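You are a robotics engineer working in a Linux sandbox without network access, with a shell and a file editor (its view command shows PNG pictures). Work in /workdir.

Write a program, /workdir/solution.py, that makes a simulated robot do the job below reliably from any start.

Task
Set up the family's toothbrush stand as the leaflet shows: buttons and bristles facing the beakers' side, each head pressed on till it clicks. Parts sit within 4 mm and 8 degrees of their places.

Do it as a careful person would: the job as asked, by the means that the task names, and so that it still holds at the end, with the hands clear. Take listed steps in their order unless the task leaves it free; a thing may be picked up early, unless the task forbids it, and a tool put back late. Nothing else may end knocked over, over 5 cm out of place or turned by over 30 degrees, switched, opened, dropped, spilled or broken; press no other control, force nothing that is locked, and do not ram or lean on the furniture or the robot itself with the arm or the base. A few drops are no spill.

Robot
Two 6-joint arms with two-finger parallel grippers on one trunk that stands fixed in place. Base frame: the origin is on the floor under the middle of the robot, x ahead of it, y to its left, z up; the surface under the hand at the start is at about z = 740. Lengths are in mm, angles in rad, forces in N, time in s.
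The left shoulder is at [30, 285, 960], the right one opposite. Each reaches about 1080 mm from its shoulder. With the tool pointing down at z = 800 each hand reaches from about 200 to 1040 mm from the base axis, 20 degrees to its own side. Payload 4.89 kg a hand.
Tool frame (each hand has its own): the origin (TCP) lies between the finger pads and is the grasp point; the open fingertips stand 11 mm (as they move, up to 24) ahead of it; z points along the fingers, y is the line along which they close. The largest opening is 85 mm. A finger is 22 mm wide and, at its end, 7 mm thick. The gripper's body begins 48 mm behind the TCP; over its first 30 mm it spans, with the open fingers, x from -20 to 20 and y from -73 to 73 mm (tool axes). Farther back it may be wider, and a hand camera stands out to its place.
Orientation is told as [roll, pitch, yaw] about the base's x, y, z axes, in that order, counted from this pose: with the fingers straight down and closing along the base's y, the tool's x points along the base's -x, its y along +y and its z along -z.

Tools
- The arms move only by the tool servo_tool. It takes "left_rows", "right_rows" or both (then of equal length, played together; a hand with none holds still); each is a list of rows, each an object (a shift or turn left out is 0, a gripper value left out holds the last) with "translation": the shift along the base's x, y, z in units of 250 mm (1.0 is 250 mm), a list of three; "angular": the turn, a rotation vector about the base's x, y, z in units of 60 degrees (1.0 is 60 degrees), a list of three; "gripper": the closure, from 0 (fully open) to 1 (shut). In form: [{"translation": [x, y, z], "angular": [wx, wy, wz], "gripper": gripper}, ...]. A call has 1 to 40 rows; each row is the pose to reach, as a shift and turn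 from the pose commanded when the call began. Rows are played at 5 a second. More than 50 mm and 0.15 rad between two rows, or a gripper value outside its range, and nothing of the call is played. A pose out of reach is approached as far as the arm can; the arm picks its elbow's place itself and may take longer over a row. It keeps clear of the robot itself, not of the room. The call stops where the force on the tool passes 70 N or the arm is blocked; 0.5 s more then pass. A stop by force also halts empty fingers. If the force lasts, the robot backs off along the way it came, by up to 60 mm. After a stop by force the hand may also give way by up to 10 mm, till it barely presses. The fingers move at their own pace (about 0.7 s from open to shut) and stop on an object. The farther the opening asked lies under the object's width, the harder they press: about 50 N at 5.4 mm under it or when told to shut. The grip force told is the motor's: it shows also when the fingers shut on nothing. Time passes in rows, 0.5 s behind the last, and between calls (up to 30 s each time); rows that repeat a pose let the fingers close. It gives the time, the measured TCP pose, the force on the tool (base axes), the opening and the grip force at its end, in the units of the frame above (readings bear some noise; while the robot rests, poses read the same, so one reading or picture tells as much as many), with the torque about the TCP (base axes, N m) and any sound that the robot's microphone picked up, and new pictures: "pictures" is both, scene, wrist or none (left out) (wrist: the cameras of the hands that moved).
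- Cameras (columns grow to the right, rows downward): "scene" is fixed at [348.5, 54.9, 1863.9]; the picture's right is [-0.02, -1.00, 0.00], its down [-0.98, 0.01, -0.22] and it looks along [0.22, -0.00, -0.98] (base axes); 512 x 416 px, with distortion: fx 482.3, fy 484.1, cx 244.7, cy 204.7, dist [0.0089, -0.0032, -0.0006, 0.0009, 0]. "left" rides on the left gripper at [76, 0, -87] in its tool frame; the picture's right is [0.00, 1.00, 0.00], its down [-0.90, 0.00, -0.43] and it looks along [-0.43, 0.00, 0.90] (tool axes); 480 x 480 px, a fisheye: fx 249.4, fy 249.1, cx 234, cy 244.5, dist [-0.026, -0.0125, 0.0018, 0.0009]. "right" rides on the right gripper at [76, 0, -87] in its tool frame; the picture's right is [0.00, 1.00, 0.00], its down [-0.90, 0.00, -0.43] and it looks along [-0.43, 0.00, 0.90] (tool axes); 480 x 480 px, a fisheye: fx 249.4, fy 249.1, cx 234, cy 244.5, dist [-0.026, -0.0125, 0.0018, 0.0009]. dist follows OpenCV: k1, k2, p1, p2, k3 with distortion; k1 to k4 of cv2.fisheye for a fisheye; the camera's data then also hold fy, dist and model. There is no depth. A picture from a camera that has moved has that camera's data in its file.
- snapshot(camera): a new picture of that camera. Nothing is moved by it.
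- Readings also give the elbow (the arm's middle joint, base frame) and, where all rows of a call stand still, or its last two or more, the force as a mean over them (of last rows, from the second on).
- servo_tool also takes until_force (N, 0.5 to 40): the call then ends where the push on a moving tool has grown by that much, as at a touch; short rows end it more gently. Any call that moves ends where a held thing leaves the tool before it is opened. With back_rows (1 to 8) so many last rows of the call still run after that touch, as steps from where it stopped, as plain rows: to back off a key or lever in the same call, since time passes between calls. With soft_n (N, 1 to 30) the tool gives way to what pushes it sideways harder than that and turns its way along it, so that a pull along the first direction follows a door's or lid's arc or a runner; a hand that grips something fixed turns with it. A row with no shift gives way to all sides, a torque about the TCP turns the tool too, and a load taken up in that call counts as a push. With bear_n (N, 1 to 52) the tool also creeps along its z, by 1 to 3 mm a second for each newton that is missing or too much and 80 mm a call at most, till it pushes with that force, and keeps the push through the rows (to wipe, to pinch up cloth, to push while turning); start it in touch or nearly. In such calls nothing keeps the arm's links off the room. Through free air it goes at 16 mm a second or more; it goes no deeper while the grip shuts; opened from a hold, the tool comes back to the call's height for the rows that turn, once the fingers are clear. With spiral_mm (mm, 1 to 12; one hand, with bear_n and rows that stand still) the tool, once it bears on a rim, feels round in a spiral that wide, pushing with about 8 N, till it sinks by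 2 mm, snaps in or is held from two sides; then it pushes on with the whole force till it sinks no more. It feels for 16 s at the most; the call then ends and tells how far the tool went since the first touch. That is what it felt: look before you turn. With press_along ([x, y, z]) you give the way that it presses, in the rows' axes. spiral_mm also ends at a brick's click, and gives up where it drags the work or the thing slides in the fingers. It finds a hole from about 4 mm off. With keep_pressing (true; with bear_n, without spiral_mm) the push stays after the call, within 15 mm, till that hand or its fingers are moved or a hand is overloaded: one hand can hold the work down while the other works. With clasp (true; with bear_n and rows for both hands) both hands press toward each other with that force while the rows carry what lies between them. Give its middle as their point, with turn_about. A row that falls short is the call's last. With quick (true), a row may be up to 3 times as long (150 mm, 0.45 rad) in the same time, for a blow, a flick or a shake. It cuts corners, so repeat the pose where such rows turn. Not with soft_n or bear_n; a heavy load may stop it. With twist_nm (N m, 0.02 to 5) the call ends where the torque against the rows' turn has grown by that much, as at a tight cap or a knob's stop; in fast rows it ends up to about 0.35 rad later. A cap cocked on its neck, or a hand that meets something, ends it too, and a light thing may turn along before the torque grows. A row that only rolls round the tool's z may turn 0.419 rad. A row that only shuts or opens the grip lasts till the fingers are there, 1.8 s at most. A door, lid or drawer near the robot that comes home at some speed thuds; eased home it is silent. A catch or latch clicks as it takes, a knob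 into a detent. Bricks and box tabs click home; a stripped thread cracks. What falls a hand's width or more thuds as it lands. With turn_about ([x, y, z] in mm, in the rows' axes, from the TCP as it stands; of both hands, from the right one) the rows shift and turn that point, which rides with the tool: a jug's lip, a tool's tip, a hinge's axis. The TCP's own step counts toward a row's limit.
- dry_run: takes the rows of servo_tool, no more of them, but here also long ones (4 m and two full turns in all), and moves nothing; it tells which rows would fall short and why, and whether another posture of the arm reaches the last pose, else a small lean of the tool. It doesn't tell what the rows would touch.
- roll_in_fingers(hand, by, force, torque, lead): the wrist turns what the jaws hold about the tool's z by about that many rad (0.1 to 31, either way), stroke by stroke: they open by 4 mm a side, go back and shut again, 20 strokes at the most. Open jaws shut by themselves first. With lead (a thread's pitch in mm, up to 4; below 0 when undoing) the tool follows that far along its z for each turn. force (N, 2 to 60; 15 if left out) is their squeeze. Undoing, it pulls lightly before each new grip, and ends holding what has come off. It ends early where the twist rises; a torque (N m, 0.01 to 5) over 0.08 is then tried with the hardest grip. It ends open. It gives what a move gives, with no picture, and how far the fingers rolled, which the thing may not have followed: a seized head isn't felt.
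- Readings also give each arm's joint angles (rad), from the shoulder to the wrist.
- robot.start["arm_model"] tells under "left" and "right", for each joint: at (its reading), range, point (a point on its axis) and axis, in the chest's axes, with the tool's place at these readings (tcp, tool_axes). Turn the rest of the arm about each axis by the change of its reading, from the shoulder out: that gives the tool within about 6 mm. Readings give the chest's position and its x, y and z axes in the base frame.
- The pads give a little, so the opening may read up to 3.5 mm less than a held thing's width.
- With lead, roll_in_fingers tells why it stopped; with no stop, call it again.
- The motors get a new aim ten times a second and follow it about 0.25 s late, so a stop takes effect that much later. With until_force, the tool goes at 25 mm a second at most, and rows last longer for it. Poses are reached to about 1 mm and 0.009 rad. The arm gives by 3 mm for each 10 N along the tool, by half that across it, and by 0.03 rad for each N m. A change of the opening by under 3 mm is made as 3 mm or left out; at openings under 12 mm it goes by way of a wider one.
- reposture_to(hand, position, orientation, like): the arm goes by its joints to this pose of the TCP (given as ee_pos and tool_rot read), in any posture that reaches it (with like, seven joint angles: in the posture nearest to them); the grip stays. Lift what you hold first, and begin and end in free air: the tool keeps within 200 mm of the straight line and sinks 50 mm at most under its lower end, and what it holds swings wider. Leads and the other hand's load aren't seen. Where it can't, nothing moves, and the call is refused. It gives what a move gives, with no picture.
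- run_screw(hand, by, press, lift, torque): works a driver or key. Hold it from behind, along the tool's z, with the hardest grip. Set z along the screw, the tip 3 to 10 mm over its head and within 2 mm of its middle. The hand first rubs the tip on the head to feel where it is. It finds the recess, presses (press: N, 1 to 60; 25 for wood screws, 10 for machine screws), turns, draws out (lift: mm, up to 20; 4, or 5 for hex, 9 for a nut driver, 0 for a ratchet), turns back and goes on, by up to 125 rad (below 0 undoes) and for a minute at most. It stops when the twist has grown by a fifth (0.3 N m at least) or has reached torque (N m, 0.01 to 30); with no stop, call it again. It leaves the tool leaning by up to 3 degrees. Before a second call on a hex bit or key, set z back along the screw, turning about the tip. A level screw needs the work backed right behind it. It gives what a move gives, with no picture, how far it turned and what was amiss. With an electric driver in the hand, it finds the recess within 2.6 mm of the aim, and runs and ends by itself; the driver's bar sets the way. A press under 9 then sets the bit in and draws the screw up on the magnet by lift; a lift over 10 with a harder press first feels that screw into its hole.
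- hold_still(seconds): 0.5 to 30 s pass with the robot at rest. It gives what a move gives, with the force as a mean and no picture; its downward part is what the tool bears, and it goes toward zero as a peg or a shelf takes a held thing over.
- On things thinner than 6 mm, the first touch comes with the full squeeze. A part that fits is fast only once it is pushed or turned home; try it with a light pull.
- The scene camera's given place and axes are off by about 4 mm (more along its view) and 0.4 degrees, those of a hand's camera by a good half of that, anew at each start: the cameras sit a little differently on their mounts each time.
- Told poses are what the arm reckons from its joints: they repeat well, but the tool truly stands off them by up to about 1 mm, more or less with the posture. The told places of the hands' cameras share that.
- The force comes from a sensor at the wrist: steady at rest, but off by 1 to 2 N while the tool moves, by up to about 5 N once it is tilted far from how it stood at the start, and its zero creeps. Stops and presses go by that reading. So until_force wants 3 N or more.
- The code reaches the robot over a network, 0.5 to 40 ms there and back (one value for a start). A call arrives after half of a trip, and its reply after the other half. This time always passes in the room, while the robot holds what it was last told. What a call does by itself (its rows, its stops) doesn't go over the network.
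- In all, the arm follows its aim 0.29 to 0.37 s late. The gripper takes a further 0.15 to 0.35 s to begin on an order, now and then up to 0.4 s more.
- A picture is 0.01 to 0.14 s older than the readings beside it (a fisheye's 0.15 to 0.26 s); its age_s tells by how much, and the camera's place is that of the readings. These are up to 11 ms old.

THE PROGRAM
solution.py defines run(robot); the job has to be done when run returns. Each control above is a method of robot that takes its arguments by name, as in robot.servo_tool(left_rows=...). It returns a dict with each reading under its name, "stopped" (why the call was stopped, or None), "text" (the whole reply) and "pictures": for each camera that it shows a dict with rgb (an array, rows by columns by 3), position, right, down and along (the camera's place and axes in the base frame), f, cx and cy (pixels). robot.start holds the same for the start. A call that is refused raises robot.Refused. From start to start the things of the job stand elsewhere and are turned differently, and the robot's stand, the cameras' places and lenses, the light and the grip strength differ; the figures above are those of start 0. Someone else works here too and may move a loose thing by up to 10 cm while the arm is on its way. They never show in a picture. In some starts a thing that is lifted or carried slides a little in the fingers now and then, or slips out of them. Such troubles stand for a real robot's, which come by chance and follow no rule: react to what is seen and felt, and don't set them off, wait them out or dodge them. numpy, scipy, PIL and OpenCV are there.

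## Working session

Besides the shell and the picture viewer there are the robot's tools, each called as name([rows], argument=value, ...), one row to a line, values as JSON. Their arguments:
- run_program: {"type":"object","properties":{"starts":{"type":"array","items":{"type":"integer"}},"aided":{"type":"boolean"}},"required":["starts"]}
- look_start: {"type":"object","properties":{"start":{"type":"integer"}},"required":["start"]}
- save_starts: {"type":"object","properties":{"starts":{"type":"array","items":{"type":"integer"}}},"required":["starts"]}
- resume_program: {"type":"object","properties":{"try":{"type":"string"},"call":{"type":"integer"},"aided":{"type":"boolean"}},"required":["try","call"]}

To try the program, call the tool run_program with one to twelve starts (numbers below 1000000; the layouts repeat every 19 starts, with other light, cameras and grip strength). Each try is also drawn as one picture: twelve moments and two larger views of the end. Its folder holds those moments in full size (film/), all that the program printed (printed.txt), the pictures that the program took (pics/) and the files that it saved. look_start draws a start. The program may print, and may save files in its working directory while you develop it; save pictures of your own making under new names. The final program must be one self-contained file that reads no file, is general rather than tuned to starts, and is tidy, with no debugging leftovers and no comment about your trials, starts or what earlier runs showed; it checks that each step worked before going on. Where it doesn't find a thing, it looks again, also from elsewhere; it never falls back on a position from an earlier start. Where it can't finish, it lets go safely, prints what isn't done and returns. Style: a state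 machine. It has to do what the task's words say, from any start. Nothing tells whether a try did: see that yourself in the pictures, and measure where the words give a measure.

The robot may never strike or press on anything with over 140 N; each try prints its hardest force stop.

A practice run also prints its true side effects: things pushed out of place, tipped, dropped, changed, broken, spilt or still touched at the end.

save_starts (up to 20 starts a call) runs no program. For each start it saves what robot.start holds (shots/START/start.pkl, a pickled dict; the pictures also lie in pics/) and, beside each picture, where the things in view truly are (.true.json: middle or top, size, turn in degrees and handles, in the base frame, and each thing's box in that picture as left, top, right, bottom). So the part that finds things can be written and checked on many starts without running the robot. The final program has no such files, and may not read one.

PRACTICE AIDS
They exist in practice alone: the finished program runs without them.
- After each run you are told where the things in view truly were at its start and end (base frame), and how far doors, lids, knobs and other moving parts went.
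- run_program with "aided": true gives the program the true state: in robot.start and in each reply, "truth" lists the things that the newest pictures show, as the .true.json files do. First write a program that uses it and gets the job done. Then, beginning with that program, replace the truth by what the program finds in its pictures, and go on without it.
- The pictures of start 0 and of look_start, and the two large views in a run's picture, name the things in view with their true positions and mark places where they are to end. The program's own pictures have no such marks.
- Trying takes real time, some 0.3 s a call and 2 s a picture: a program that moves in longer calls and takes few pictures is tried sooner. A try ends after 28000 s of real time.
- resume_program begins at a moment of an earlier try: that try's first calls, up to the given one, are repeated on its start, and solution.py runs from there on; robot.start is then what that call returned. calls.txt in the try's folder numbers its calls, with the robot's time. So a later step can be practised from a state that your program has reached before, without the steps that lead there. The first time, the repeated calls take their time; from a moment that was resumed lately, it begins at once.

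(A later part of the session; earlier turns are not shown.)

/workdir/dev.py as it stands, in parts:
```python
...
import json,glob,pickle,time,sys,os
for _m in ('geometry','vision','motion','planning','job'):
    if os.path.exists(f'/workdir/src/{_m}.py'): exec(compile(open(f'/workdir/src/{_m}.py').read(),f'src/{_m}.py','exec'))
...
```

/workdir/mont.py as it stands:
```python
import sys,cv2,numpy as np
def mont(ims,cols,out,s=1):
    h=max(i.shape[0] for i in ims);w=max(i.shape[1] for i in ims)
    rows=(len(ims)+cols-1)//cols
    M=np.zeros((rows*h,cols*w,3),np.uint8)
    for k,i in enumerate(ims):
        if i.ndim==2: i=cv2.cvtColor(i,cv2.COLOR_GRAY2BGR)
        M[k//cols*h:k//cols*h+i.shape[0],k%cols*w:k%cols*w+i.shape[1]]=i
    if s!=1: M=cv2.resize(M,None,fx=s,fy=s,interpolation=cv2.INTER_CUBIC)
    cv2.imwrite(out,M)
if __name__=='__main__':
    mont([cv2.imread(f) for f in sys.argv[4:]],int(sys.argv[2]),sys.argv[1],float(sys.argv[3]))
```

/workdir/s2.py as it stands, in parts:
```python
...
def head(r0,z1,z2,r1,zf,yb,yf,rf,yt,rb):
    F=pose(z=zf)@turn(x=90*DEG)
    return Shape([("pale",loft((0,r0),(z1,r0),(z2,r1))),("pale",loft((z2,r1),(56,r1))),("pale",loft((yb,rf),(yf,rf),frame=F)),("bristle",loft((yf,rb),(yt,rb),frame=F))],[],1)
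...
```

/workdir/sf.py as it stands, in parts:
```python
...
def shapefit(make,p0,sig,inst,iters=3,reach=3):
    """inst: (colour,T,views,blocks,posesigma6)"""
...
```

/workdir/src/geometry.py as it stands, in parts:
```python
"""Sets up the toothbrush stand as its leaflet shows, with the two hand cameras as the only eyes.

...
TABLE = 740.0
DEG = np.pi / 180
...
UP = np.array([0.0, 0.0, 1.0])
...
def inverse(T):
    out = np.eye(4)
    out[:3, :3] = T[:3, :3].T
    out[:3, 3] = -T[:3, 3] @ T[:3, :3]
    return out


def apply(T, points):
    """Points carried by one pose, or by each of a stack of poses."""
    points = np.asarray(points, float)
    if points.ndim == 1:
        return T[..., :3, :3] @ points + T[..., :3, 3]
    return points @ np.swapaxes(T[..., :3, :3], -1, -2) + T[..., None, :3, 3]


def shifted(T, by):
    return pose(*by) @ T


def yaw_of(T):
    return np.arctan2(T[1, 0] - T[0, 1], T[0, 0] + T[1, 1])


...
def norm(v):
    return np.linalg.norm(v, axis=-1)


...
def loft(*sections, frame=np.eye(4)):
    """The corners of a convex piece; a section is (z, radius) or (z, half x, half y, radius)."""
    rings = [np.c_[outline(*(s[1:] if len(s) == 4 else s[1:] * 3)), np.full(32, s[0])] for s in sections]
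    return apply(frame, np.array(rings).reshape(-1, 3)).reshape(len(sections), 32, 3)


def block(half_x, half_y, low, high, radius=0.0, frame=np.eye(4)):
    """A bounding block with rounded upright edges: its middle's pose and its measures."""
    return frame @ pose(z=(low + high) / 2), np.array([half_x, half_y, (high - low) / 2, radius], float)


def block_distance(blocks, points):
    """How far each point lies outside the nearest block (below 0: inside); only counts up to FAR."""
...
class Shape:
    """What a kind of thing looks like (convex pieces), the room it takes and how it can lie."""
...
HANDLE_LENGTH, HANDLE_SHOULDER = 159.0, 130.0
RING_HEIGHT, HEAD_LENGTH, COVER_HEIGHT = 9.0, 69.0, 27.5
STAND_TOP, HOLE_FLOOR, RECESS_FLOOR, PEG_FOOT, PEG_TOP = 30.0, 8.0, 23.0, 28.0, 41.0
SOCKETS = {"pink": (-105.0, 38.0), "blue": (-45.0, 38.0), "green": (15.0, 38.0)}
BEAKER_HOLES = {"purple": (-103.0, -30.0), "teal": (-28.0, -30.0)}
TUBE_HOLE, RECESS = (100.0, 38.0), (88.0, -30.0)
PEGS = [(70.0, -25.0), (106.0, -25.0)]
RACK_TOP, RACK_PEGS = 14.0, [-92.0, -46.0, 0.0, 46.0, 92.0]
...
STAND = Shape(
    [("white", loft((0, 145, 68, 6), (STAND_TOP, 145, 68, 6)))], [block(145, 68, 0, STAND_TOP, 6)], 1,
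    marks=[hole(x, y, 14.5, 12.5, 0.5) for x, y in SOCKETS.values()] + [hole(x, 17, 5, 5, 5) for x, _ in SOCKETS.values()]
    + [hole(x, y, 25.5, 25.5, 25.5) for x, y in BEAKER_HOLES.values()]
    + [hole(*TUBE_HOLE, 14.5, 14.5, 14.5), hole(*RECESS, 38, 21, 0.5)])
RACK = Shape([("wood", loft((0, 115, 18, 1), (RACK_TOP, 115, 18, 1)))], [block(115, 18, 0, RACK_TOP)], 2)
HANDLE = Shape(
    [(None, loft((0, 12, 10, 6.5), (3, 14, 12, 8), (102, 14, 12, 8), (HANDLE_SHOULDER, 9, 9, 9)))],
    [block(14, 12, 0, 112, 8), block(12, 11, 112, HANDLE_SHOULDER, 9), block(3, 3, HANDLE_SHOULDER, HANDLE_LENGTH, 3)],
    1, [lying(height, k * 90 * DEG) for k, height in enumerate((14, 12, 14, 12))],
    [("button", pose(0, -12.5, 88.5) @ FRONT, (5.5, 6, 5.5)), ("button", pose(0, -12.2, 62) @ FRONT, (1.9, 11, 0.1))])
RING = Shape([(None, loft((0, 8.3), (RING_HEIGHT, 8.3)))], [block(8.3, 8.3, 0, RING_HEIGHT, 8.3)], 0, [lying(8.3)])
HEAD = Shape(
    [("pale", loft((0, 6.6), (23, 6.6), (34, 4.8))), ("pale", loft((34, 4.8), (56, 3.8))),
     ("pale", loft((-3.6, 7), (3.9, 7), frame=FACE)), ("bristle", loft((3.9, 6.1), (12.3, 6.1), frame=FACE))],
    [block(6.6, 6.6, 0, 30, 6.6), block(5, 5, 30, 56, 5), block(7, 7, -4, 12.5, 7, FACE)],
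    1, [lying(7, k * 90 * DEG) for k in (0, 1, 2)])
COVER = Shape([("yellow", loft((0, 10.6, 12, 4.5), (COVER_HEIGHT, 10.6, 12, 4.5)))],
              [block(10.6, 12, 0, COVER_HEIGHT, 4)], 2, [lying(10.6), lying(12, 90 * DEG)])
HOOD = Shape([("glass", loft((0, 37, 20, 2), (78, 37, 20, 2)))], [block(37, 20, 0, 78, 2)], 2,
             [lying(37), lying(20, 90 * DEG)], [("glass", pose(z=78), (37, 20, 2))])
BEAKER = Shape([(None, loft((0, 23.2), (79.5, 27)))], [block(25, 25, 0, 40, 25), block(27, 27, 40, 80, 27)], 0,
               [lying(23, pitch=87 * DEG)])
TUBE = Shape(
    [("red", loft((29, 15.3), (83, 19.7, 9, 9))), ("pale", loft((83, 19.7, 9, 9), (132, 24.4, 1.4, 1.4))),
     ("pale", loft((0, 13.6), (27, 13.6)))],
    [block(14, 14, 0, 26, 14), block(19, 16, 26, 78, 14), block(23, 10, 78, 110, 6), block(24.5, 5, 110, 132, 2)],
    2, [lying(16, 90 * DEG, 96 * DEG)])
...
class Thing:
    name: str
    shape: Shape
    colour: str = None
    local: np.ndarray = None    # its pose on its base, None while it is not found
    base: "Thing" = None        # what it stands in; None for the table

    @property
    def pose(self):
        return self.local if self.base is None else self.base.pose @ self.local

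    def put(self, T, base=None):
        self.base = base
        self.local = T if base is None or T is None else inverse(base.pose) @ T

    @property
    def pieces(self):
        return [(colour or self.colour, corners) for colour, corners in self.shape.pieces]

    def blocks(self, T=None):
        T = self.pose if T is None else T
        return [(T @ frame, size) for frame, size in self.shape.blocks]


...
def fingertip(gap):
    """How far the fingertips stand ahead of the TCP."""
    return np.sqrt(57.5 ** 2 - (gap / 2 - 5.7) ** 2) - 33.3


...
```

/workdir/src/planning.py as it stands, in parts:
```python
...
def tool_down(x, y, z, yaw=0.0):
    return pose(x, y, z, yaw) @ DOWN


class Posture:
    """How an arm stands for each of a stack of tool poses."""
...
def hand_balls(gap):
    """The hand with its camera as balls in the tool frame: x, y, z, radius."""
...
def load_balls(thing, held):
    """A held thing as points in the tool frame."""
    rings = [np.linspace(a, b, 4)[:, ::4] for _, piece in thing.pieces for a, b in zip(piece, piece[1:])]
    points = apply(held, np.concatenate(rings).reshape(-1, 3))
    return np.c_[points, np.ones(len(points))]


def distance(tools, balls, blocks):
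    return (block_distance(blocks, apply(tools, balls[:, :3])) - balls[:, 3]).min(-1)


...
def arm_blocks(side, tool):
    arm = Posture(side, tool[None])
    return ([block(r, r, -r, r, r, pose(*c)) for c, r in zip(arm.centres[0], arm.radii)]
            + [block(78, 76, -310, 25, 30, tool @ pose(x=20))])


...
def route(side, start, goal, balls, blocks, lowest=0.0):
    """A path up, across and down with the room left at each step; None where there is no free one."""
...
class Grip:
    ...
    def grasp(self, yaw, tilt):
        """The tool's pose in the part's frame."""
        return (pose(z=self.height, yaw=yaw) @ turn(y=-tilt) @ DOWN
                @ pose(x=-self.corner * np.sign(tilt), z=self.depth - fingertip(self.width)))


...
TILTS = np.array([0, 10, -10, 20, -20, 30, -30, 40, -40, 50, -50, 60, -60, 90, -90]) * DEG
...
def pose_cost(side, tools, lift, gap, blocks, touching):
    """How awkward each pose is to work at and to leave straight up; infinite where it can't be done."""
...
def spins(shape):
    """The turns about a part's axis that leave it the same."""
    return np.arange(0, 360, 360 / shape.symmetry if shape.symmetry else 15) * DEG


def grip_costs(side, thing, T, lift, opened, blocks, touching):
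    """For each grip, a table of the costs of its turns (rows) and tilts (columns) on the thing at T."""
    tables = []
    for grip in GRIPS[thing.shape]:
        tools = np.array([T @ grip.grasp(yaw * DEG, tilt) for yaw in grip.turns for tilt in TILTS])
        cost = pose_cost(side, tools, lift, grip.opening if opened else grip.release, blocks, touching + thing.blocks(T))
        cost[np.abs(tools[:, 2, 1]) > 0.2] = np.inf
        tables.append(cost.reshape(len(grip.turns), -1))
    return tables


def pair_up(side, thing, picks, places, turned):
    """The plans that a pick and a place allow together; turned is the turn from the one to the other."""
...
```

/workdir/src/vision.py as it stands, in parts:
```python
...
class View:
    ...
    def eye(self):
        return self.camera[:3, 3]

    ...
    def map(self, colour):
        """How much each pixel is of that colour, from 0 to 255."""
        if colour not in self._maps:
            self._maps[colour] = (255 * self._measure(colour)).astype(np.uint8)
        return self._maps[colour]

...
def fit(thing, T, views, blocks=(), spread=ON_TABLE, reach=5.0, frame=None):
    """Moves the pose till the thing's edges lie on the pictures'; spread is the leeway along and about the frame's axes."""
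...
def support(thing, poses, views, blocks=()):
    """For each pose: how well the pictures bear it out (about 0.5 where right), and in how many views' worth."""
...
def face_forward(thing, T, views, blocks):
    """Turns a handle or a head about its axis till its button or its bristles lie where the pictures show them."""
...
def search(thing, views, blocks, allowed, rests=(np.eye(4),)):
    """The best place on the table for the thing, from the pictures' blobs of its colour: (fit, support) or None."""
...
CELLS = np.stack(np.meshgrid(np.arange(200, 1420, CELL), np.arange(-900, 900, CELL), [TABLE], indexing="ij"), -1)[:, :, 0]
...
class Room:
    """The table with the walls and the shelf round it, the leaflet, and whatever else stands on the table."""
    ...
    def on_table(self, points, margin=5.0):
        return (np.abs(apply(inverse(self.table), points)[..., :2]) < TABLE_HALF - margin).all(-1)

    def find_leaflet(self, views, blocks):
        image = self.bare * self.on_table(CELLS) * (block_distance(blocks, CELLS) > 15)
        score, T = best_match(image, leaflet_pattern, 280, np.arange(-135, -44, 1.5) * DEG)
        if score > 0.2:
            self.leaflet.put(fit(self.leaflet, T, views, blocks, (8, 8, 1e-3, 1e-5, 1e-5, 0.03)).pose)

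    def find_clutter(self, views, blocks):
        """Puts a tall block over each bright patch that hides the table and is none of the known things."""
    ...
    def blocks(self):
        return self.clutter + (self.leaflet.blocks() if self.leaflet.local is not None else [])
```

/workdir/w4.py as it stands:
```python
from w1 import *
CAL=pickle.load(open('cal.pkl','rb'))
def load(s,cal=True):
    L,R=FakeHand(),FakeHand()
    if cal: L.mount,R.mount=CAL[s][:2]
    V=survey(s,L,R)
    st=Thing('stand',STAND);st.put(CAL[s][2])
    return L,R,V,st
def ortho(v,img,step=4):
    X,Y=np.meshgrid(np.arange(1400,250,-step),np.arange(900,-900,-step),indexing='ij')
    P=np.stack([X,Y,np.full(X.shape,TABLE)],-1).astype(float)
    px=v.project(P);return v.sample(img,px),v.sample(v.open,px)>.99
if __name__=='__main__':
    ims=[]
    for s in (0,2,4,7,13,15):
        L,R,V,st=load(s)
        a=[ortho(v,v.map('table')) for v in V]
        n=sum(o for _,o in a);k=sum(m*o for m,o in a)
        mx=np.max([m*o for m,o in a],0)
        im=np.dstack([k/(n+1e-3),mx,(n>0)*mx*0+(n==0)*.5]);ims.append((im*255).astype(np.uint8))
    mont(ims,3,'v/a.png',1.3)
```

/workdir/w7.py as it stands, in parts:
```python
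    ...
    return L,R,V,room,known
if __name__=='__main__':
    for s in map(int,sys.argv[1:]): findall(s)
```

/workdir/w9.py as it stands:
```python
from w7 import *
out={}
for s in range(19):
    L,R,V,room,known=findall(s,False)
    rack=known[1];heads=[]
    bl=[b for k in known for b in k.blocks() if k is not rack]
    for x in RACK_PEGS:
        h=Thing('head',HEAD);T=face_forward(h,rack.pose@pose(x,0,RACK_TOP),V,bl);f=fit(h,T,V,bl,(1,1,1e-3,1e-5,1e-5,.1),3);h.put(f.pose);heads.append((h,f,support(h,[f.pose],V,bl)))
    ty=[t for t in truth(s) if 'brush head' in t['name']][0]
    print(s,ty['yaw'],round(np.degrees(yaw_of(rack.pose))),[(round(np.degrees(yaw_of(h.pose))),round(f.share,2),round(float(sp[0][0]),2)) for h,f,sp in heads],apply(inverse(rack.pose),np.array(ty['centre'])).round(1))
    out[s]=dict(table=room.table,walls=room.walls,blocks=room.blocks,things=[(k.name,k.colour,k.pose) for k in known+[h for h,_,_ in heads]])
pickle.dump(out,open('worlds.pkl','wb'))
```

```bash
cd /workdir && cat > s3.py <<'EOF'
from sf import *
W=pickle.load(open('worlds.pkl','rb'));inst=[]
for s in (0,1,2,5,7,13):
    L,R,V,st=load(s);T=[t for n,c,t in W[s]['things'] if n=='rack'][0]
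    bl=st.blocks()+[b for n,c,t in W[s]['things'] if n=='head' for b in Thing('h',HEAD).blocks(t)]
    inst.append(('x',T,[v for v in V if norm(v.eye-T[:3,3])<520],bl,(3,3,.3,1e-4,1e-4,.02)))
shapefit(lambda a,b,h:Shape([("wood",loft((0,a,b,1),(h,a,b,1)))],[],2),[115,18,14],[8,3,.3],inst,iters=3,reach=7)
EOF
python s3.py
cat > src/job.py <<'EOF'
# ---------------------------------------------------------------- the leaflet's steps

@dataclass(eq=False)
class Step:
    name: str
    shape: Shape
    colour: str
    onto: object            # the stand, the step whose part carries this one, or None for the table
    seat: np.ndarray        # the part's pose on that
    entry: float            # how high over its seat the part first meets it
    push: float = 0.0       # the firm push that takes it home, where it needs one
    clicks: bool = False
    over: float = 0.0       # how high over its seat it passes what it is to cover
    thing: Thing = None     # the part, once the step is done

    @property
    def base(self):
        return self.onto.thing if isinstance(self.onto, Step) else self.onto

    @property
    def goal(self):
        return self.seat if self.base is None else self.base.pose @ self.seat

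    @property
    def hover(self):
        return max(self.entry, self.over) + 6


def leaflet_steps(stand):
    handles = [Step(f"{colour} handle", HANDLE, colour, stand, pose(x, y, HOLE_FLOOR), STAND_TOP - HOLE_FLOOR)
               for colour, (x, y) in SOCKETS.items()]
    rings = [Step(f"{h.colour} ring", RING, h.colour, h, pose(z=HANDLE_SHOULDER), HANDLE_LENGTH - HANDLE_SHOULDER)
             for h in handles]
    home = HANDLE_SHOULDER + RING_HEIGHT
    heads = [Step(f"head on the {h.name}", HEAD, None, h, pose(z=home), HANDLE_LENGTH - home, 58, True) for h in handles]
    covers = [Step(f"cover on the {h.onto.name}", COVER, None, h, pose(0, -5.3, HEAD_LENGTH + 3 - COVER_HEIGHT),
                   COVER_HEIGHT - 3) for h in heads]
    spares = [Step(f"spare head {k}", HEAD, None, stand, pose(x, y, PEG_FOOT), PEG_TOP - PEG_FOOT, 18)
              for k, (x, y) in enumerate(PEGS, 1)]
    hood = Step("hood", HOOD, None, stand, pose(*RECESS, RECESS_FLOOR), STAND_TOP - RECESS_FLOOR,
                over=PEG_FOOT + HEAD_LENGTH - RECESS_FLOOR)
    beakers = [Step(f"{colour} beaker", BEAKER, colour, stand, pose(x, y, HOLE_FLOOR), STAND_TOP - HOLE_FLOOR)
               for colour, (x, y) in BEAKER_HOLES.items()]
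    tube = Step("tube", TUBE, None, stand, pose(*TUBE_HOLE, HOLE_FLOOR), STAND_TOP - HOLE_FLOOR)
    return handles + rings + heads + covers + spares + [hood] + beakers + [tube]


# ---------------------------------------------------------------- what stands where

PARK = {1: tool_down(330, 450, MAX_HEIGHT), -1: tool_down(330, -340, MAX_HEIGHT)}


def free_lift(thing, T, tool, gap):
    """How far the open hand has to rise till its fingertips are over the thing."""
    top = max(apply(frame, [0, 0, z * size[2]])[2] for frame, size in thing.blocks(T) for z in (-1, 1))
    return max(top, apply(T, thing.shape.corners)[:, 2].max()) + 10 - apply(tool, [0, 0, fingertip(gap)])[2]


class Scene:
    """The things of the job as the cameras last showed them, and the ways of moving them."""

    def __init__(self):
        self.room = None
        self.stand, self.rack = Thing("stand", STAND), Thing("rack", RACK)
        self.steps = leaflet_steps(self.stand)
        order = (HEAD, HANDLE, BEAKER, TUBE, HOOD, COVER, RING)
        names = dict(zip(order, ("head", "handle", "beaker", "tube", "hood", "cover", "ring")))
        self.parts = [Thing(f"{step.colour or ''} {names[step.shape]}".strip(), step.shape, step.colour)
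                      for step in sorted(self.steps, key=lambda step: order.index(step.shape))]

    @property
    def known(self):
        return [thing for thing in [self.stand, self.rack] + self.parts if thing.found]

    @property
    def open_steps(self):
        return [step for step in self.steps if step.thing is None]

    def blocks(self, *left_out):
        fixed = self.room.blocks if self.room else []
        return fixed + [b for thing in self.known if thing not in left_out for b in thing.blocks()]

    def obstacles(self, side, other_tool, *left_out):
        return self.blocks(*left_out) + (self.room.walls if self.room else []) + arm_blocks(-side, other_tool)

    def is_gone(self, thing, views):
        """Whether the views show the thing's place well, and no such thing there."""
        (score,), (amount,) = support(thing, [thing.pose], views, self.blocks(thing))
        return amount > 0.6 and score < 0.12

    def forget(self, thing):
        thing.put(None)
        for step in self.steps:
            if step.thing is thing:
                step.thing = None

    def find_stand(self, views):
        self.room = self.room or Room(views)
        self._find_base(self.stand, views)

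    def _find_base(self, thing, views):
        if thing.found:
            result = fit(thing, thing.pose, views, self.blocks(thing), reach=4)
            if result.share > 0.4:
                return thing.put(result.pose)
        earlier = thing.pose if thing.found else None
        thing.put(None)
        self._search(thing, views, [np.eye(4)])
        if thing.found and thing is self.rack and earlier is not None and thing.pose[:3, 0] @ earlier[:3, 0] < 0:
            thing.put(thing.pose @ pose(yaw=np.pi))

    def _search(self, thing, views, rests):
        blocks = self.blocks(thing)
        best = search(thing, views, blocks, lambda spots: self.room.on_table(spots) & (block_distance(blocks, spots) > 3), rests)
        if best:
            thing.put(best[0].pose)

    def _search_rack(self, head, views):
        blocks = self.blocks(self.rack)
        for x in RACK_PEGS:
            T = self.rack.pose @ pose(x, 0, RACK_TOP)
            if block_distance(blocks, apply(T, [[0, 0, 15]]))[0] > 0:
                result = fit(head, face_forward(head, T, views, blocks), views, blocks, (1.5, 1.5, 1e-3, 1e-5, 1e-5, 0.1), 3)
                if support(head, [result.pose], views, blocks)[0][0] > 0.22:
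                    return head.put(result.pose, self.rack)

    def update(self, views, carried=None):
        """Checks each thing against the views, and looks for those that are not where they were."""
        first = not self.room.leaflet.found
        self._find_base(self.stand, views)
        if first and self.stand.found:
            self.room.find_leaflet(views, self.stand.blocks())
        self._find_base(self.rack, views)
        if not self.stand.found:
            return
        for part in self.parts:
            if part.found and self.is_gone(part, views):
                log("gone", part.name)  # dbg
                self.forget(part)
            elif part.found and part.base is None:
                result = fit(part, part.pose, views, self.blocks(part), reach=4)
                part.put(result.pose if result.share > 0.35 else None)
        missing = [part for part in self.parts if not part.found and part is not carried]
        for part in missing:
            if part.shape is HEAD and self.rack.found:
                self._search_rack(part, views)
            if not part.found:
                self._search(part, views, [np.eye(4)] + ([] if first else part.shape.rests))
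            if not first:  # dbg
                log("sought", part.name, part.found and part.pose[:3].round(2).tolist())  # dbg
        if first:
            self.room.find_clutter(views, self.blocks())

    def candidates(self, step):
        used = [s.thing for s in self.steps]
        return [p for p in self.parts if p.found and p.shape is step.shape and p.colour == step.colour and p not in used]

    def _costs(self, side, thing, T, base, opened, lift):
        """The grips' costs for the thing at T on that base."""
        touching = [t for t in self.known if t is not thing and base is not None
                    and (t is base or t is base.base or t.base is base) and t.shape in (HANDLE, RING, HEAD)
                    and base.shape not in (STAND, RACK)]
        grip = GRIPS[thing.shape][0]
        lift = max(lift, free_lift(thing, T, T @ grip.grasp(0, 0), grip.width) if T[2, 2] > 0.9 else 40)
        return grip_costs(side, thing, T, lift, opened and base is not self.stand,
                          self.obstacles(side, PARK[-side], thing, *touching), [b for t in touching for b in t.blocks()])

    def plans(self, step):
        """The ways of doing the step with one grip, the best first."""
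        plans = []
        for side in (1, -1):
            places = None
            for thing in self.candidates(step):
                places = places or self._costs(side, thing, step.goal, step.base, False, step.hover)
                picks = self._costs(side, thing, thing.pose, thing.base, True, 30)
                plans += pair_up(side, thing, picks, places, yaw_of(step.goal) - yaw_of(thing.pose))
        return sorted(plans, key=lambda plan: plan.cost)

    def free_spots(self, thing, count):
        """Spots on the table with room round them, within easy reach of both hands."""
        spots = CELLS[::5, ::5].reshape(-1, 3)
        spots = spots[self.room.on_table(spots, 70)]
        room = block_distance(self.blocks(thing), spots + UP * 10)
        merit = np.minimum(room, 90) - 0.15 * norm(spots - [620, 0, TABLE])
        chosen = []
        for spot in spots[np.argsort(-np.where(room > 45, merit, -np.inf))[:np.sum(room > 45)]]:
            if len(chosen) < count and all(norm(spot - other) > 120 for other in chosen):
                chosen.append(spot)
        return chosen

    def relay(self, step):
        """Where no single grip does the step: a step that sets the part down elsewhere first, and its plan."""
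        best = (np.inf, None, None)
        for thing in self.candidates(step)[:2]:
            picks = {side: self._costs(side, thing, thing.pose, thing.base, True, 30) for side in (1, -1)}
            places = {side: self._costs(side, thing, step.goal, step.base, False, step.hover) for side in (1, -1)}
            for rests in ([np.eye(4)], thing.shape.rests):
                for spot, yaw, rest in itertools.product(self.free_spots(thing, 2), np.arange(0, 360, 45) * DEG, rests):
                    T = pose(*spot, yaw) @ rest
                    between = {side: self._costs(side, thing, T, None, True, 30) for side in (1, -1)}
                    legs = [min((plan for side in (1, -1) for plan in pair_up(side, thing, a[side], b[side], 0.0)),
                                key=lambda plan: plan.cost, default=None) for a, b in ((picks, between), (between, places))]
                    if all(legs) and legs[0].cost + legs[1].cost < best[0]:
                        best = legs[0].cost + legs[1].cost, Step(f"setting the {thing.name} down", thing.shape, thing.colour, None, T, 0), legs[0]
                if best[1]:
                    break
        return best

    def best_spin(self, side, step, thing, held, gap):
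        """For a thing in the hand: the turn at the step's goal that suits the arm best, or None."""
        turns = spins(thing.shape)
        tools = np.array([step.goal @ pose(yaw=spin) @ inverse(held) for spin in turns])
        stack = [t for t in self.known if step.base not in (None, self.stand) and norm((t.pose - step.goal)[:2, 3]) < 12]
        cost = pose_cost(side, tools, step.hover, gap, self.obstacles(side, PARK[-side], *stack), [])
        return turns[cost.argmin()] if np.isfinite(cost.min()) else None
EOF
python - <<'EOF'
s=open('/workdir/src/geometry.py').read()
s=s.replace('''    @property
    def pose(self):
        return self.local if''','''    @property
    def found(self):
        return self.local is not None and (self.base is None or self.base.found)

    @property
    def pose(self):
        return self.local if''')
open('/workdir/src/geometry.py','w').write(s)
s=open('/workdir/src/vision.py').read()
s=s.replace("if self.leaflet.local is not None else","if self.leaflet.found else")
open('/workdir/src/vision.py','w').write(s)
s=open('/workdir/dev.py').read()
s=s.replace("for _m in ('geometry','vision','motion','planning','job'):","log=print\nfor _m in ('geometry','vision','planning','motion','job','machine'):")
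open('/workdir/dev.py','w').write(s)
EOF
cat > p1.py <<'EOF'
from dev import *
W=pickle.load(open('worlds.pkl','rb'))
class R0: pass
def scene(s):
    sc=Scene();w=W[s];r=R0();r.table,r.walls,r.blocks=w['table'],w['walls'],w['blocks'];r.on_table=lambda p,m=5:Room.on_table(r,p,m);sc.room=r
    key={'toothbrush':HANDLE,'rinsing':BEAKER,'tube':TUBE,'hood':HOOD,'cover':COVER,'marker':RING,'head':HEAD}
    for n,c,T in w['things']:
        if n=='stand': sc.stand.put(T)
        elif n=='rack': sc.rack.put(T)
        else:
            p=[p for p in sc.parts if not p.found and p.shape is key[n.split()[-1]] and p.colour==c][0];p.put(T,sc.rack if n=='head' else None)
    return sc
def desc(p):
    G=p.grasp;t=np.degrees(np.arctan2(-(G[2,0]),-G[2,2]))
    return f"{'L' if p.side>0 else 'R'}{GRIPS[p.thing.shape].index(p.grip)}{'%+.0f'%t if abs(t)>1 else ''}({p.cost:.1f})"
def routes(sc,step,p):
    th=p.thing;tool=th.pose@p.grasp;lift=max(30,free_lift(th,th.pose,tool,p.grip.opening))
    a=route(p.side,PARK[p.side],shifted(tool,UP*lift),hand_balls(round(p.grip.opening)),sc.obstacles(p.side,PARK[-p.side]),1000)
    goal=step.goal@pose(yaw=p.spin)@p.grasp
    b=route(p.side,shifted(tool,UP*30),shifted(goal,UP*step.hover),np.vstack([hand_balls(round(p.grip.width)),load_balls(th,inverse(p.grasp))]),sc.obstacles(p.side,PARK[-p.side],th))
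    th.put(step.goal@pose(yaw=p.spin),step.base)
    c=route(p.side,shifted(goal,UP*free_lift(th,th.pose,goal,p.grip.release)),PARK[p.side],hand_balls(round(p.grip.release)),sc.obstacles(p.side,PARK[-p.side]),1000)
    return ''.join(k for k,r in zip('abc',(a,b,c)) if r is None)
if __name__=='__main__':
  for s in map(int,sys.argv[1:]):
    sc=scene(s);o=[];t0=time.time()
    for st in sc.steps:
        ps=sc.plans(st);txt=''
        if not ps or ps[0].cost>9:
            c,st2,p=sc.relay(st)
            if p is not None and (not ps or c+3<ps[0].cost):
                txt='relay '+desc(p);bad=routes(sc,st2,p);txt+=bad and '!!'+bad;ps=sc.plans(st)
        if not ps: o.append(st.name+' NONE!!');th=sc.candidates(st)[0];th.put(st.goal,st.base);st.thing=th;continue
        p=ps[0];bad=routes(sc,st,p);st.thing=p.thing
        o.append(p.thing.name.split()[-1][:2]+':'+txt+desc(p)+(bad and '!!'+bad))
    print(s,' '.join(o),round(time.time()-t0,1),flush=True)
EOF
(python p1.py 0 1 2 3 4 5 6 7 8 9 > v/o1.txt 2>&1 & python p1.py 10 11 12 13 14 15 16 17 18 > v/o2.txt 2>&1; wait); cat v/o1.txt v/o2.txt
```

```text
0 2561 rms 0.473 [115.6   22.36  14.57] bias -0.4
1 2739 rms 0.485 [115.21  22.12  14.42] bias -0.23
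2 2729 rms 0.437 [115.49  22.35  14.65] bias -0.42
0 ha:L0(0.3) ha:L0-20(3.3) ha:L0+20(3.2) ri:L0(0.0) ri:L0(0.0) ri:L0+20(4.5) he:L0(0.5) he:L0(0.3) he:L0(0.6) co:L0(0.0) co:L0(0.1) co:L0(0.2) he:L0+10(1.5) he:R1(4.0) ho:L0(0.2) be:L0+20(2.1) be:L0+10(1.9) tu:R1+40(7.4) 8.4
1 ha:L1(0.8) ha:R0+20(3.3) ha:L1-20(4.1) ri:R0(0.0) ri:L0(0.0) ri:R0(0.0) he:R0(0.6) he:R0(0.6) he:R0(0.4) co:L0(0.1) co:L0(0.1) co:L0(0.2) he:R0(0.7) he:R0(2.6) ho:R0(0.1) be:L0+10(1.1) be:L0+10(1.0) tu:R1-40(7.3) 7.4
2 ha:L0+10(1.7) ha:L0+20(3.1) ha:L0-20(3.2) ri:R0+20(2.1) ri:L0(0.0) ri:L0(0.0) he:L0+20(3.0) he:L0(0.5) he:L0(0.2) co:L1+10(1.7) co:L0(0.1) co:L0(0.8) he:R0(0.5) he:R0(2.4) ho:R0(0.2) be:L0+10(1.8)!!c be:L0+10(1.0) tu:L1-40(7.4) 6.8
3 ha:L0(0.2) ha:L0+20(2.9) ha:L0+20(3.0) ri:L0(0.0) ri:R0(0.0) ri:L0+20(3.0) he:R0+10(1.5) he:R0(0.7) he:R0(0.3) co:L0(0.0) co:L0(0.1) co:L0(0.1) he:R0(0.3) he:R0(2.2) ho:R0(0.0) be:L0+10(1.1) be:L0+10(1.0) tu:R1+40(7.5) 6.4
4 ha:L0(0.4) ha:L0+20(3.3) ha:L0-20(3.3) ri:L0(0.0) ri:L0(0.0) ri:L0(0.0) he:L0(0.6) he:L0(0.4) he:L0(0.6) co:L0(0.0) co:L0(0.0) co:L0(0.2) he:L0(0.7) he:L0(2.8) ho:L0(0.1) be:R0+10(1.1) be:R0+10(1.0) tu:L1+40(7.4) 10.0
5 ha:L0(1.0) ha:L0+20(4.3) ha:L1-20(3.9) ri:L0(0.1) ri:L0(0.0) ri:R0(0.0) he:R0(1.0) he:R0(0.8) he:R0(0.7) co:L0(0.0) co:L0(0.2) co:L0(0.2) he:L1(1.4) he:L1(3.6) ho:R0+20(2.4) be:R0+10(1.1) be:L0+10(1.1) tu:L1+40(7.5) 9.0
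6 ha:L0(0.1) ha:L0+20(3.0) ha:L0+20(2.9) ri:L0(0.0) ri:R0(0.0) ri:R0(0.0) he:R0(0.3) he:R0(0.3) he:R0(0.1) co:L0(0.0) co:L0(0.0) co:L0(0.1) he:R0(0.4) he:R0(2.3) ho:R0(0.2) be:L0+10(1.1) be:L0+10(1.0) tu:R1+40(7.3) 7.1
7 ha:L0(0.4) ha:L0+20(3.3) ha:L0-20(3.3) ri:L0(0.0) ri:R0(0.0) ri:R0(0.0) he:L0+10(1.7) he:R1(2.0) he:R0(1.4) co:L0(0.1) co:L0(0.2) co:L1(0.6) he:R0(1.3) he:R0(3.2) ho:L0(0.1) be:L0+10(1.8) be:R0+10(1.0) tu:R1+40(7.5) 8.3
8 ha:L0(2.1) ha:L0+20(3.5) ha:L0-20(3.5) ri:R0(3.4) ri:R0(0.0) ri:R0(0.0) he:L0(0.6) he:L0(0.9) he:R0(1.3) co:L0(0.1) co:L0(0.1) co:L0(0.1) he:R0-10(2.7) he:R0-10(4.6) ho:R0+20(2.8) be:L0+10(1.3) be:L0+10(1.7) tu:L1+40(7.3) 7.4
9 ha:L0(0.1) ha:L0-20(3.0) ha:L0+20(3.0) ri:R0(0.0) ri:R0(0.0) ri:R0(0.0) he:L0(0.2) he:R0(0.2) he:R0(0.2) co:L0(0.1) co:L0(0.1) co:L0(0.2) he:L0(0.3) he:R0(2.2) ho:L0(0.2) be:L0+10(1.1) be:L0+10(1.0) tu:R1-40(7.3) 7.5
10 ha:L0(1.0) ha:L0+20(3.0) ha:L0+20(3.1) ri:L0(0.0) ri:L0(0.0) ri:L0(0.0) he:L0(0.2) he:L0(0.2) he:R0(0.2) co:L0(0.1) co:L0(0.1) co:L0(0.2) he:L0(0.2) he:R0(2.2) ho:R0(0.1) be:L0+10(1.1) be:L0+10(1.0) tu:R1+40(7.4) 7.2
11 ha:L0(0.2) ha:L0-20(3.1) ha:L0+20(3.2) ri:L0(0.0) ri:L0(0.0)!!ab ri:L0(0.0) he:L0(0.4) he:L0(0.5) he:L0(0.2) co:L0(0.1) co:L0(0.2) co:L0(0.2) he:L0(0.5) he:L0(2.4) ho:L0(0.1) be:L0+10(1.1) be:L0+10(1.0) tu:L1-40(7.5) 8.4
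12 ha:L0+10(1.2) ha:L0+20(3.0) ha:L0-20(2.9) ri:R0(0.0) ri:R0(0.0) ri:R0(0.0) he:R0(0.2) he:R0(0.2) he:L0(0.3) co:L0(0.1) co:L0(0.2) co:L0(0.2) he:L0(0.3) he:L0(2.2) ho:R0(0.2) be:L0+10(1.1) be:L0+10(1.0) tu:L1+40(7.5) 8.5
13 ha:L0(0.1) ha:L0+20(3.0) ha:R0+40(6.3) ri:R0+20(2.7) ri:relay R0-20(6.2)L0(0.0) ri:L0+10(1.2) he:L0+10(1.7) he:L0+20(2.6) he:R0+50(8.7) co:L0(0.2) co:L0(0.8) co:L1+10(2.3) he:R0+30(4.5) he:R0+40(9.0) ho:R1+40(7.7) be:L0+10(1.1) be:L0+10(1.0) tube NONE!! 10.0
14 ha:L1(1.2) ha:L0-20(3.9) ha:L0-20(3.6) ri:L0(0.0) ri:R0(2.3) ri:L0(0.0) he:R0(0.5) he:R0(0.3) he:R0(0.5) co:L0(0.1) co:L0(0.1) co:L1+10(1.6) he:L0(0.9) he:L0(2.7) ho:R0+10(1.1) be:L0+10(1.1) be:L0+10(1.0) tu:R1-40(8.2) 8.4
15 ha:L0+20(2.1) ha:L0+20(3.0) ha:L0+20(2.9) ri:L0-10(1.4) ri:R0+10(1.0) ri:R0(0.0) he:R0+20(2.4) he:R0+10(1.3) he:R0(0.6) co:L0(0.1) co:L0(0.2) co:L0-10(2.3) he:R0(0.3) he:R0(2.2) ho:R0+10(1.6) be:L0+10(1.1) be:L0+10(1.0) tu:R1+40(12.3) 6.9
16 ha:L0(0.4) ha:L0-20(3.2) ha:L0+20(3.5) ri:L0(0.0) ri:R0(0.0) ri:L0+30(3.4) he:L0+10(1.9) he:R0(1.4) he:R0(1.2) co:L0(0.1) co:L0(0.1) co:L0(0.2) he:R0(1.1) he:R0(2.9) ho:R0(0.2) be:L0+10(1.6) be:L0+10(2.1) tu:relay R0(0.0)L1-40(7.5) 8.2
17 ha:L0(0.2) ha:L0+20(3.2) ha:L0+20(3.2) ri:L0(1.0) ri:R0(0.0) ri:L0(0.0) he:L0(0.4) he:L0(0.4) he:R0(0.2) co:L0(0.1) co:L0(0.1) co:L0(0.2) he:L0(0.4) he:L0(2.4) ho:L0(0.2) be:L0+10(1.2) be:L0+10(1.0) tu:L1+40(7.5) 9.9
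18 ha:L0(0.1) ha:L0+20(3.0) ha:L0-20(2.9) ri:L0(0.0) ri:R0(0.4) ri:L0(0.4) he:L0(0.2) he:L0(0.3) he:R0(0.3) co:L0(0.1) co:L0(0.1) co:L0(0.2) he:R0(0.3) he:R0(2.2) ho:R0(0.1) be:L0+10(1.1) be:L0+10(1.0) tu:L1+40(7.4) 7.4
```

```bash
cd /workdir && python - <<'EOF'
s=open('src/geometry.py').read()
s=s.replace('loft((0, 115, 18, 1), (RACK_TOP, 115, 18, 1)))], [block(115, 18, 0, RACK_TOP)]','loft((0, 115, 22, 1), (RACK_TOP, 115, 22, 1)))], [block(115, 22, 0, RACK_TOP)]')
s=s.replace("[block(14, 14, 0, 22, 14)","[block(14, 14, 0, 26, 14)").replace("block(19, 16, 26, 78, 14), block(23, 10, 78, 110, 6), block(24.5, 5, 110, 132, 2)],","block(18, 15, 26, 62, 14), block(21, 11, 62, 95, 9), block(24, 7, 95, 132, 4)],")
open('src/geometry.py','w').write(s)
s=open('src/planning.py').read()
s=s.replace('''        cost[np.abs(tools[:, 2, 1]) > 0.2] = np.inf
        tables.append(cost.reshape(len(grip.turns), -1))''','''        cost[np.abs(tools[:, 2, 1]) > 0.2] = np.inf
        tables.append(cost.reshape(len(grip.turns), -1) + 0.3 * (TILTS < 0))''')
open('src/planning.py','w').write(s)
EOF
python w9.py | sed 's/np.float64//g' | awk '{print $1,$2,$3,$(NF-3),$(NF-2),$(NF-1),$NF}' | tr '\n' ';'
cat > p2.py <<'EOF'
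from p1 import *
import builtins
s,k=int(sys.argv[1]),int(sys.argv[2])
sc=scene(s)
for st in sc.steps[:k]:
    p=sc.plans(st)[0];p.thing.put(st.goal@pose(yaw=p.spin),st.base);st.thing=p.thing
st=sc.steps[k];p=sc.plans(st)[0];print(desc(p),p.thing.pose[:3,3])
cl=clearance
def clearance(side,tools,balls,blocks):
    r=cl(side,tools,balls,blocks);i=r.argmin();a=Posture(side,tools)
    print(len(r),r.min().round(1),i,tools[i,:3,3],r[0].round(1),r[-1].round(1),'hand',distance(tools,balls,blocks).min().round(1),'roll',a.roll[[0,-1]]);return r
import dev;dev.clearance=clearance
print(routes(sc,st,p))
tool=p.thing.pose@p.grasp;a=Posture(p.side,np.array([tool,PARK[p.side]]));print(a.roll,a.pan,a.radius,a.stretch)
EOF
python p2.py 11 4 | tail -22; python p2.py 2 15 | tail
```

```text
0 -106.0 74 [92.3 3.1 48. ];1 -90.0 90 [92.9 2.6 48. ];2 -88.0 92 [91.8 2.6 48. ];3 -117.0 63 [91.8 3.2 48. ];4 -95.0 85 [92. 3.1 48. ];5 -104.0 76 [90.8 3.2 48. ];6 -104.0 76 [92.7 2.8 48. ];7 -86.0 94 [91.5 3. 48. ];8 -90.0 90 [92.1 2.8 48. ];9 -94.0 86 [91.7 2.9 48. ];10 -104.0 76 [92.8 3.5 48. ];11 -81.0 99 [91.4 3.1 48. ];12 -94.0 86 [92.7 3.7 48. ];13 -97.0 83 [68.7 3.2 48. ];14 -71.0 109 [91.9 3.4 48. ];15 -118.0 62 [92.6 3.3 48. ];16 -89.0 90 [93.4 2.8 48. ];17 -112.0 68 [91.1 3.6 48. ];18 -55.0 125 [93.9 2.5 48. ];L0(0.0) [ 471.15 -287.58  740.  ]
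150 16.3 107 [ 469.85 -280.75 1080.  ] 50.0 19.1 hand 16.3 roll [-0.63  2.45]
150 16.3 107 [ 469.85 -280.75 1080.  ] 50.0 19.1 hand 16.3 roll [-0.63  2.45]
152 16.3 108 [ 469.85 -280.75 1080.  ] 50.0 19.1 hand 16.3 roll [-0.63  2.45]
152 16.3 108 [ 469.85 -280.75 1080.  ] 50.0 19.1 hand 16.3 roll [-0.63  2.45]
107 5.0 104 [713.   241.75 939.15] 17.8 7.0 hand 5.0 roll [2.45 1.56]
115 7.0 114 [715.88 248.05 939.15] 17.8 7.0 hand 7.0 roll [2.45 1.56]
123 7.0 122 [715.88 248.05 939.15] 17.8 7.0 hand 7.0 roll [2.45 1.56]
131 7.0 130 [715.88 248.05 939.15] 17.8 7.0 hand 7.0 roll [2.45 1.56]
139 7.0 138 [715.88 248.05 939.15] 17.8 7.0 hand 7.0 roll [2.45 1.56]
147 7.0 146 [715.88 248.05 939.15] 17.8 7.0 hand 7.0 roll [2.45 1.56]
119 5.0 116 [709.07 248.05 939.15] 17.8 7.0 hand 5.0 roll [2.45 1.56]
127 7.0 126 [715.88 248.05 939.15] 17.8 7.0 hand 7.0 roll [2.45 1.56]
135 7.0 134 [715.88 248.05 939.15] 17.8 7.0 hand 7.0 roll [2.45 1.56]
143 7.0 142 [715.88 248.05 939.15] 17.8 7.0 hand 7.0 roll [2.45 1.56]
151 7.0 150 [715.88 248.05 939.15] 17.8 7.0 hand 7.0 roll [2.45 1.56]
159 7.0 158 [715.88 248.05 939.15] 17.8 7.0 hand 7.0 roll [2.45 1.56]
87 8.0 0 [715.88 248.05 927.86] 8.0 50.0 hand 8.0 roll [ 1.56 -0.63]

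[ 1.56 -0.63] [-0.06  0.63] [678.05 271.66] [594.56 386.81]
150 2.2 138 [860.18 121.72 928.17] 50.0 5.0 hand 2.2 roll [-2.55 -2.51]
158 2.2 146 [860.01 121.75 928.76] 50.0 5.0 hand 2.2 roll [-2.55 -2.51]
166 2.2 154 [859.89 121.77 929.19] 50.0 5.0 hand 2.2 roll [-2.55 -2.51]
174 2.2 162 [859.8  121.78 929.51] 50.0 5.0 hand 2.2 roll [-2.55 -2.51]
125 0.6 9 [860.64 121.64 926.52] 14.4 50.0 hand 0.6 roll [-2.51 -0.63]
125 0.6 9 [860.64 121.64 926.52] 14.4 50.0 hand 0.6 roll [-2.51 -0.63]
141 0.6 9 [860.64 121.64 926.52] 14.4 50.0 hand 0.6 roll [-2.51 -0.63]
141 0.6 9 [860.64 121.64 926.52] 14.4 50.0 hand 0.6 roll [-2.51 -0.63]
c
[-2.51 -0.63] [-0.17  0.63] [897.97 271.66] [797.77 386.81]
```

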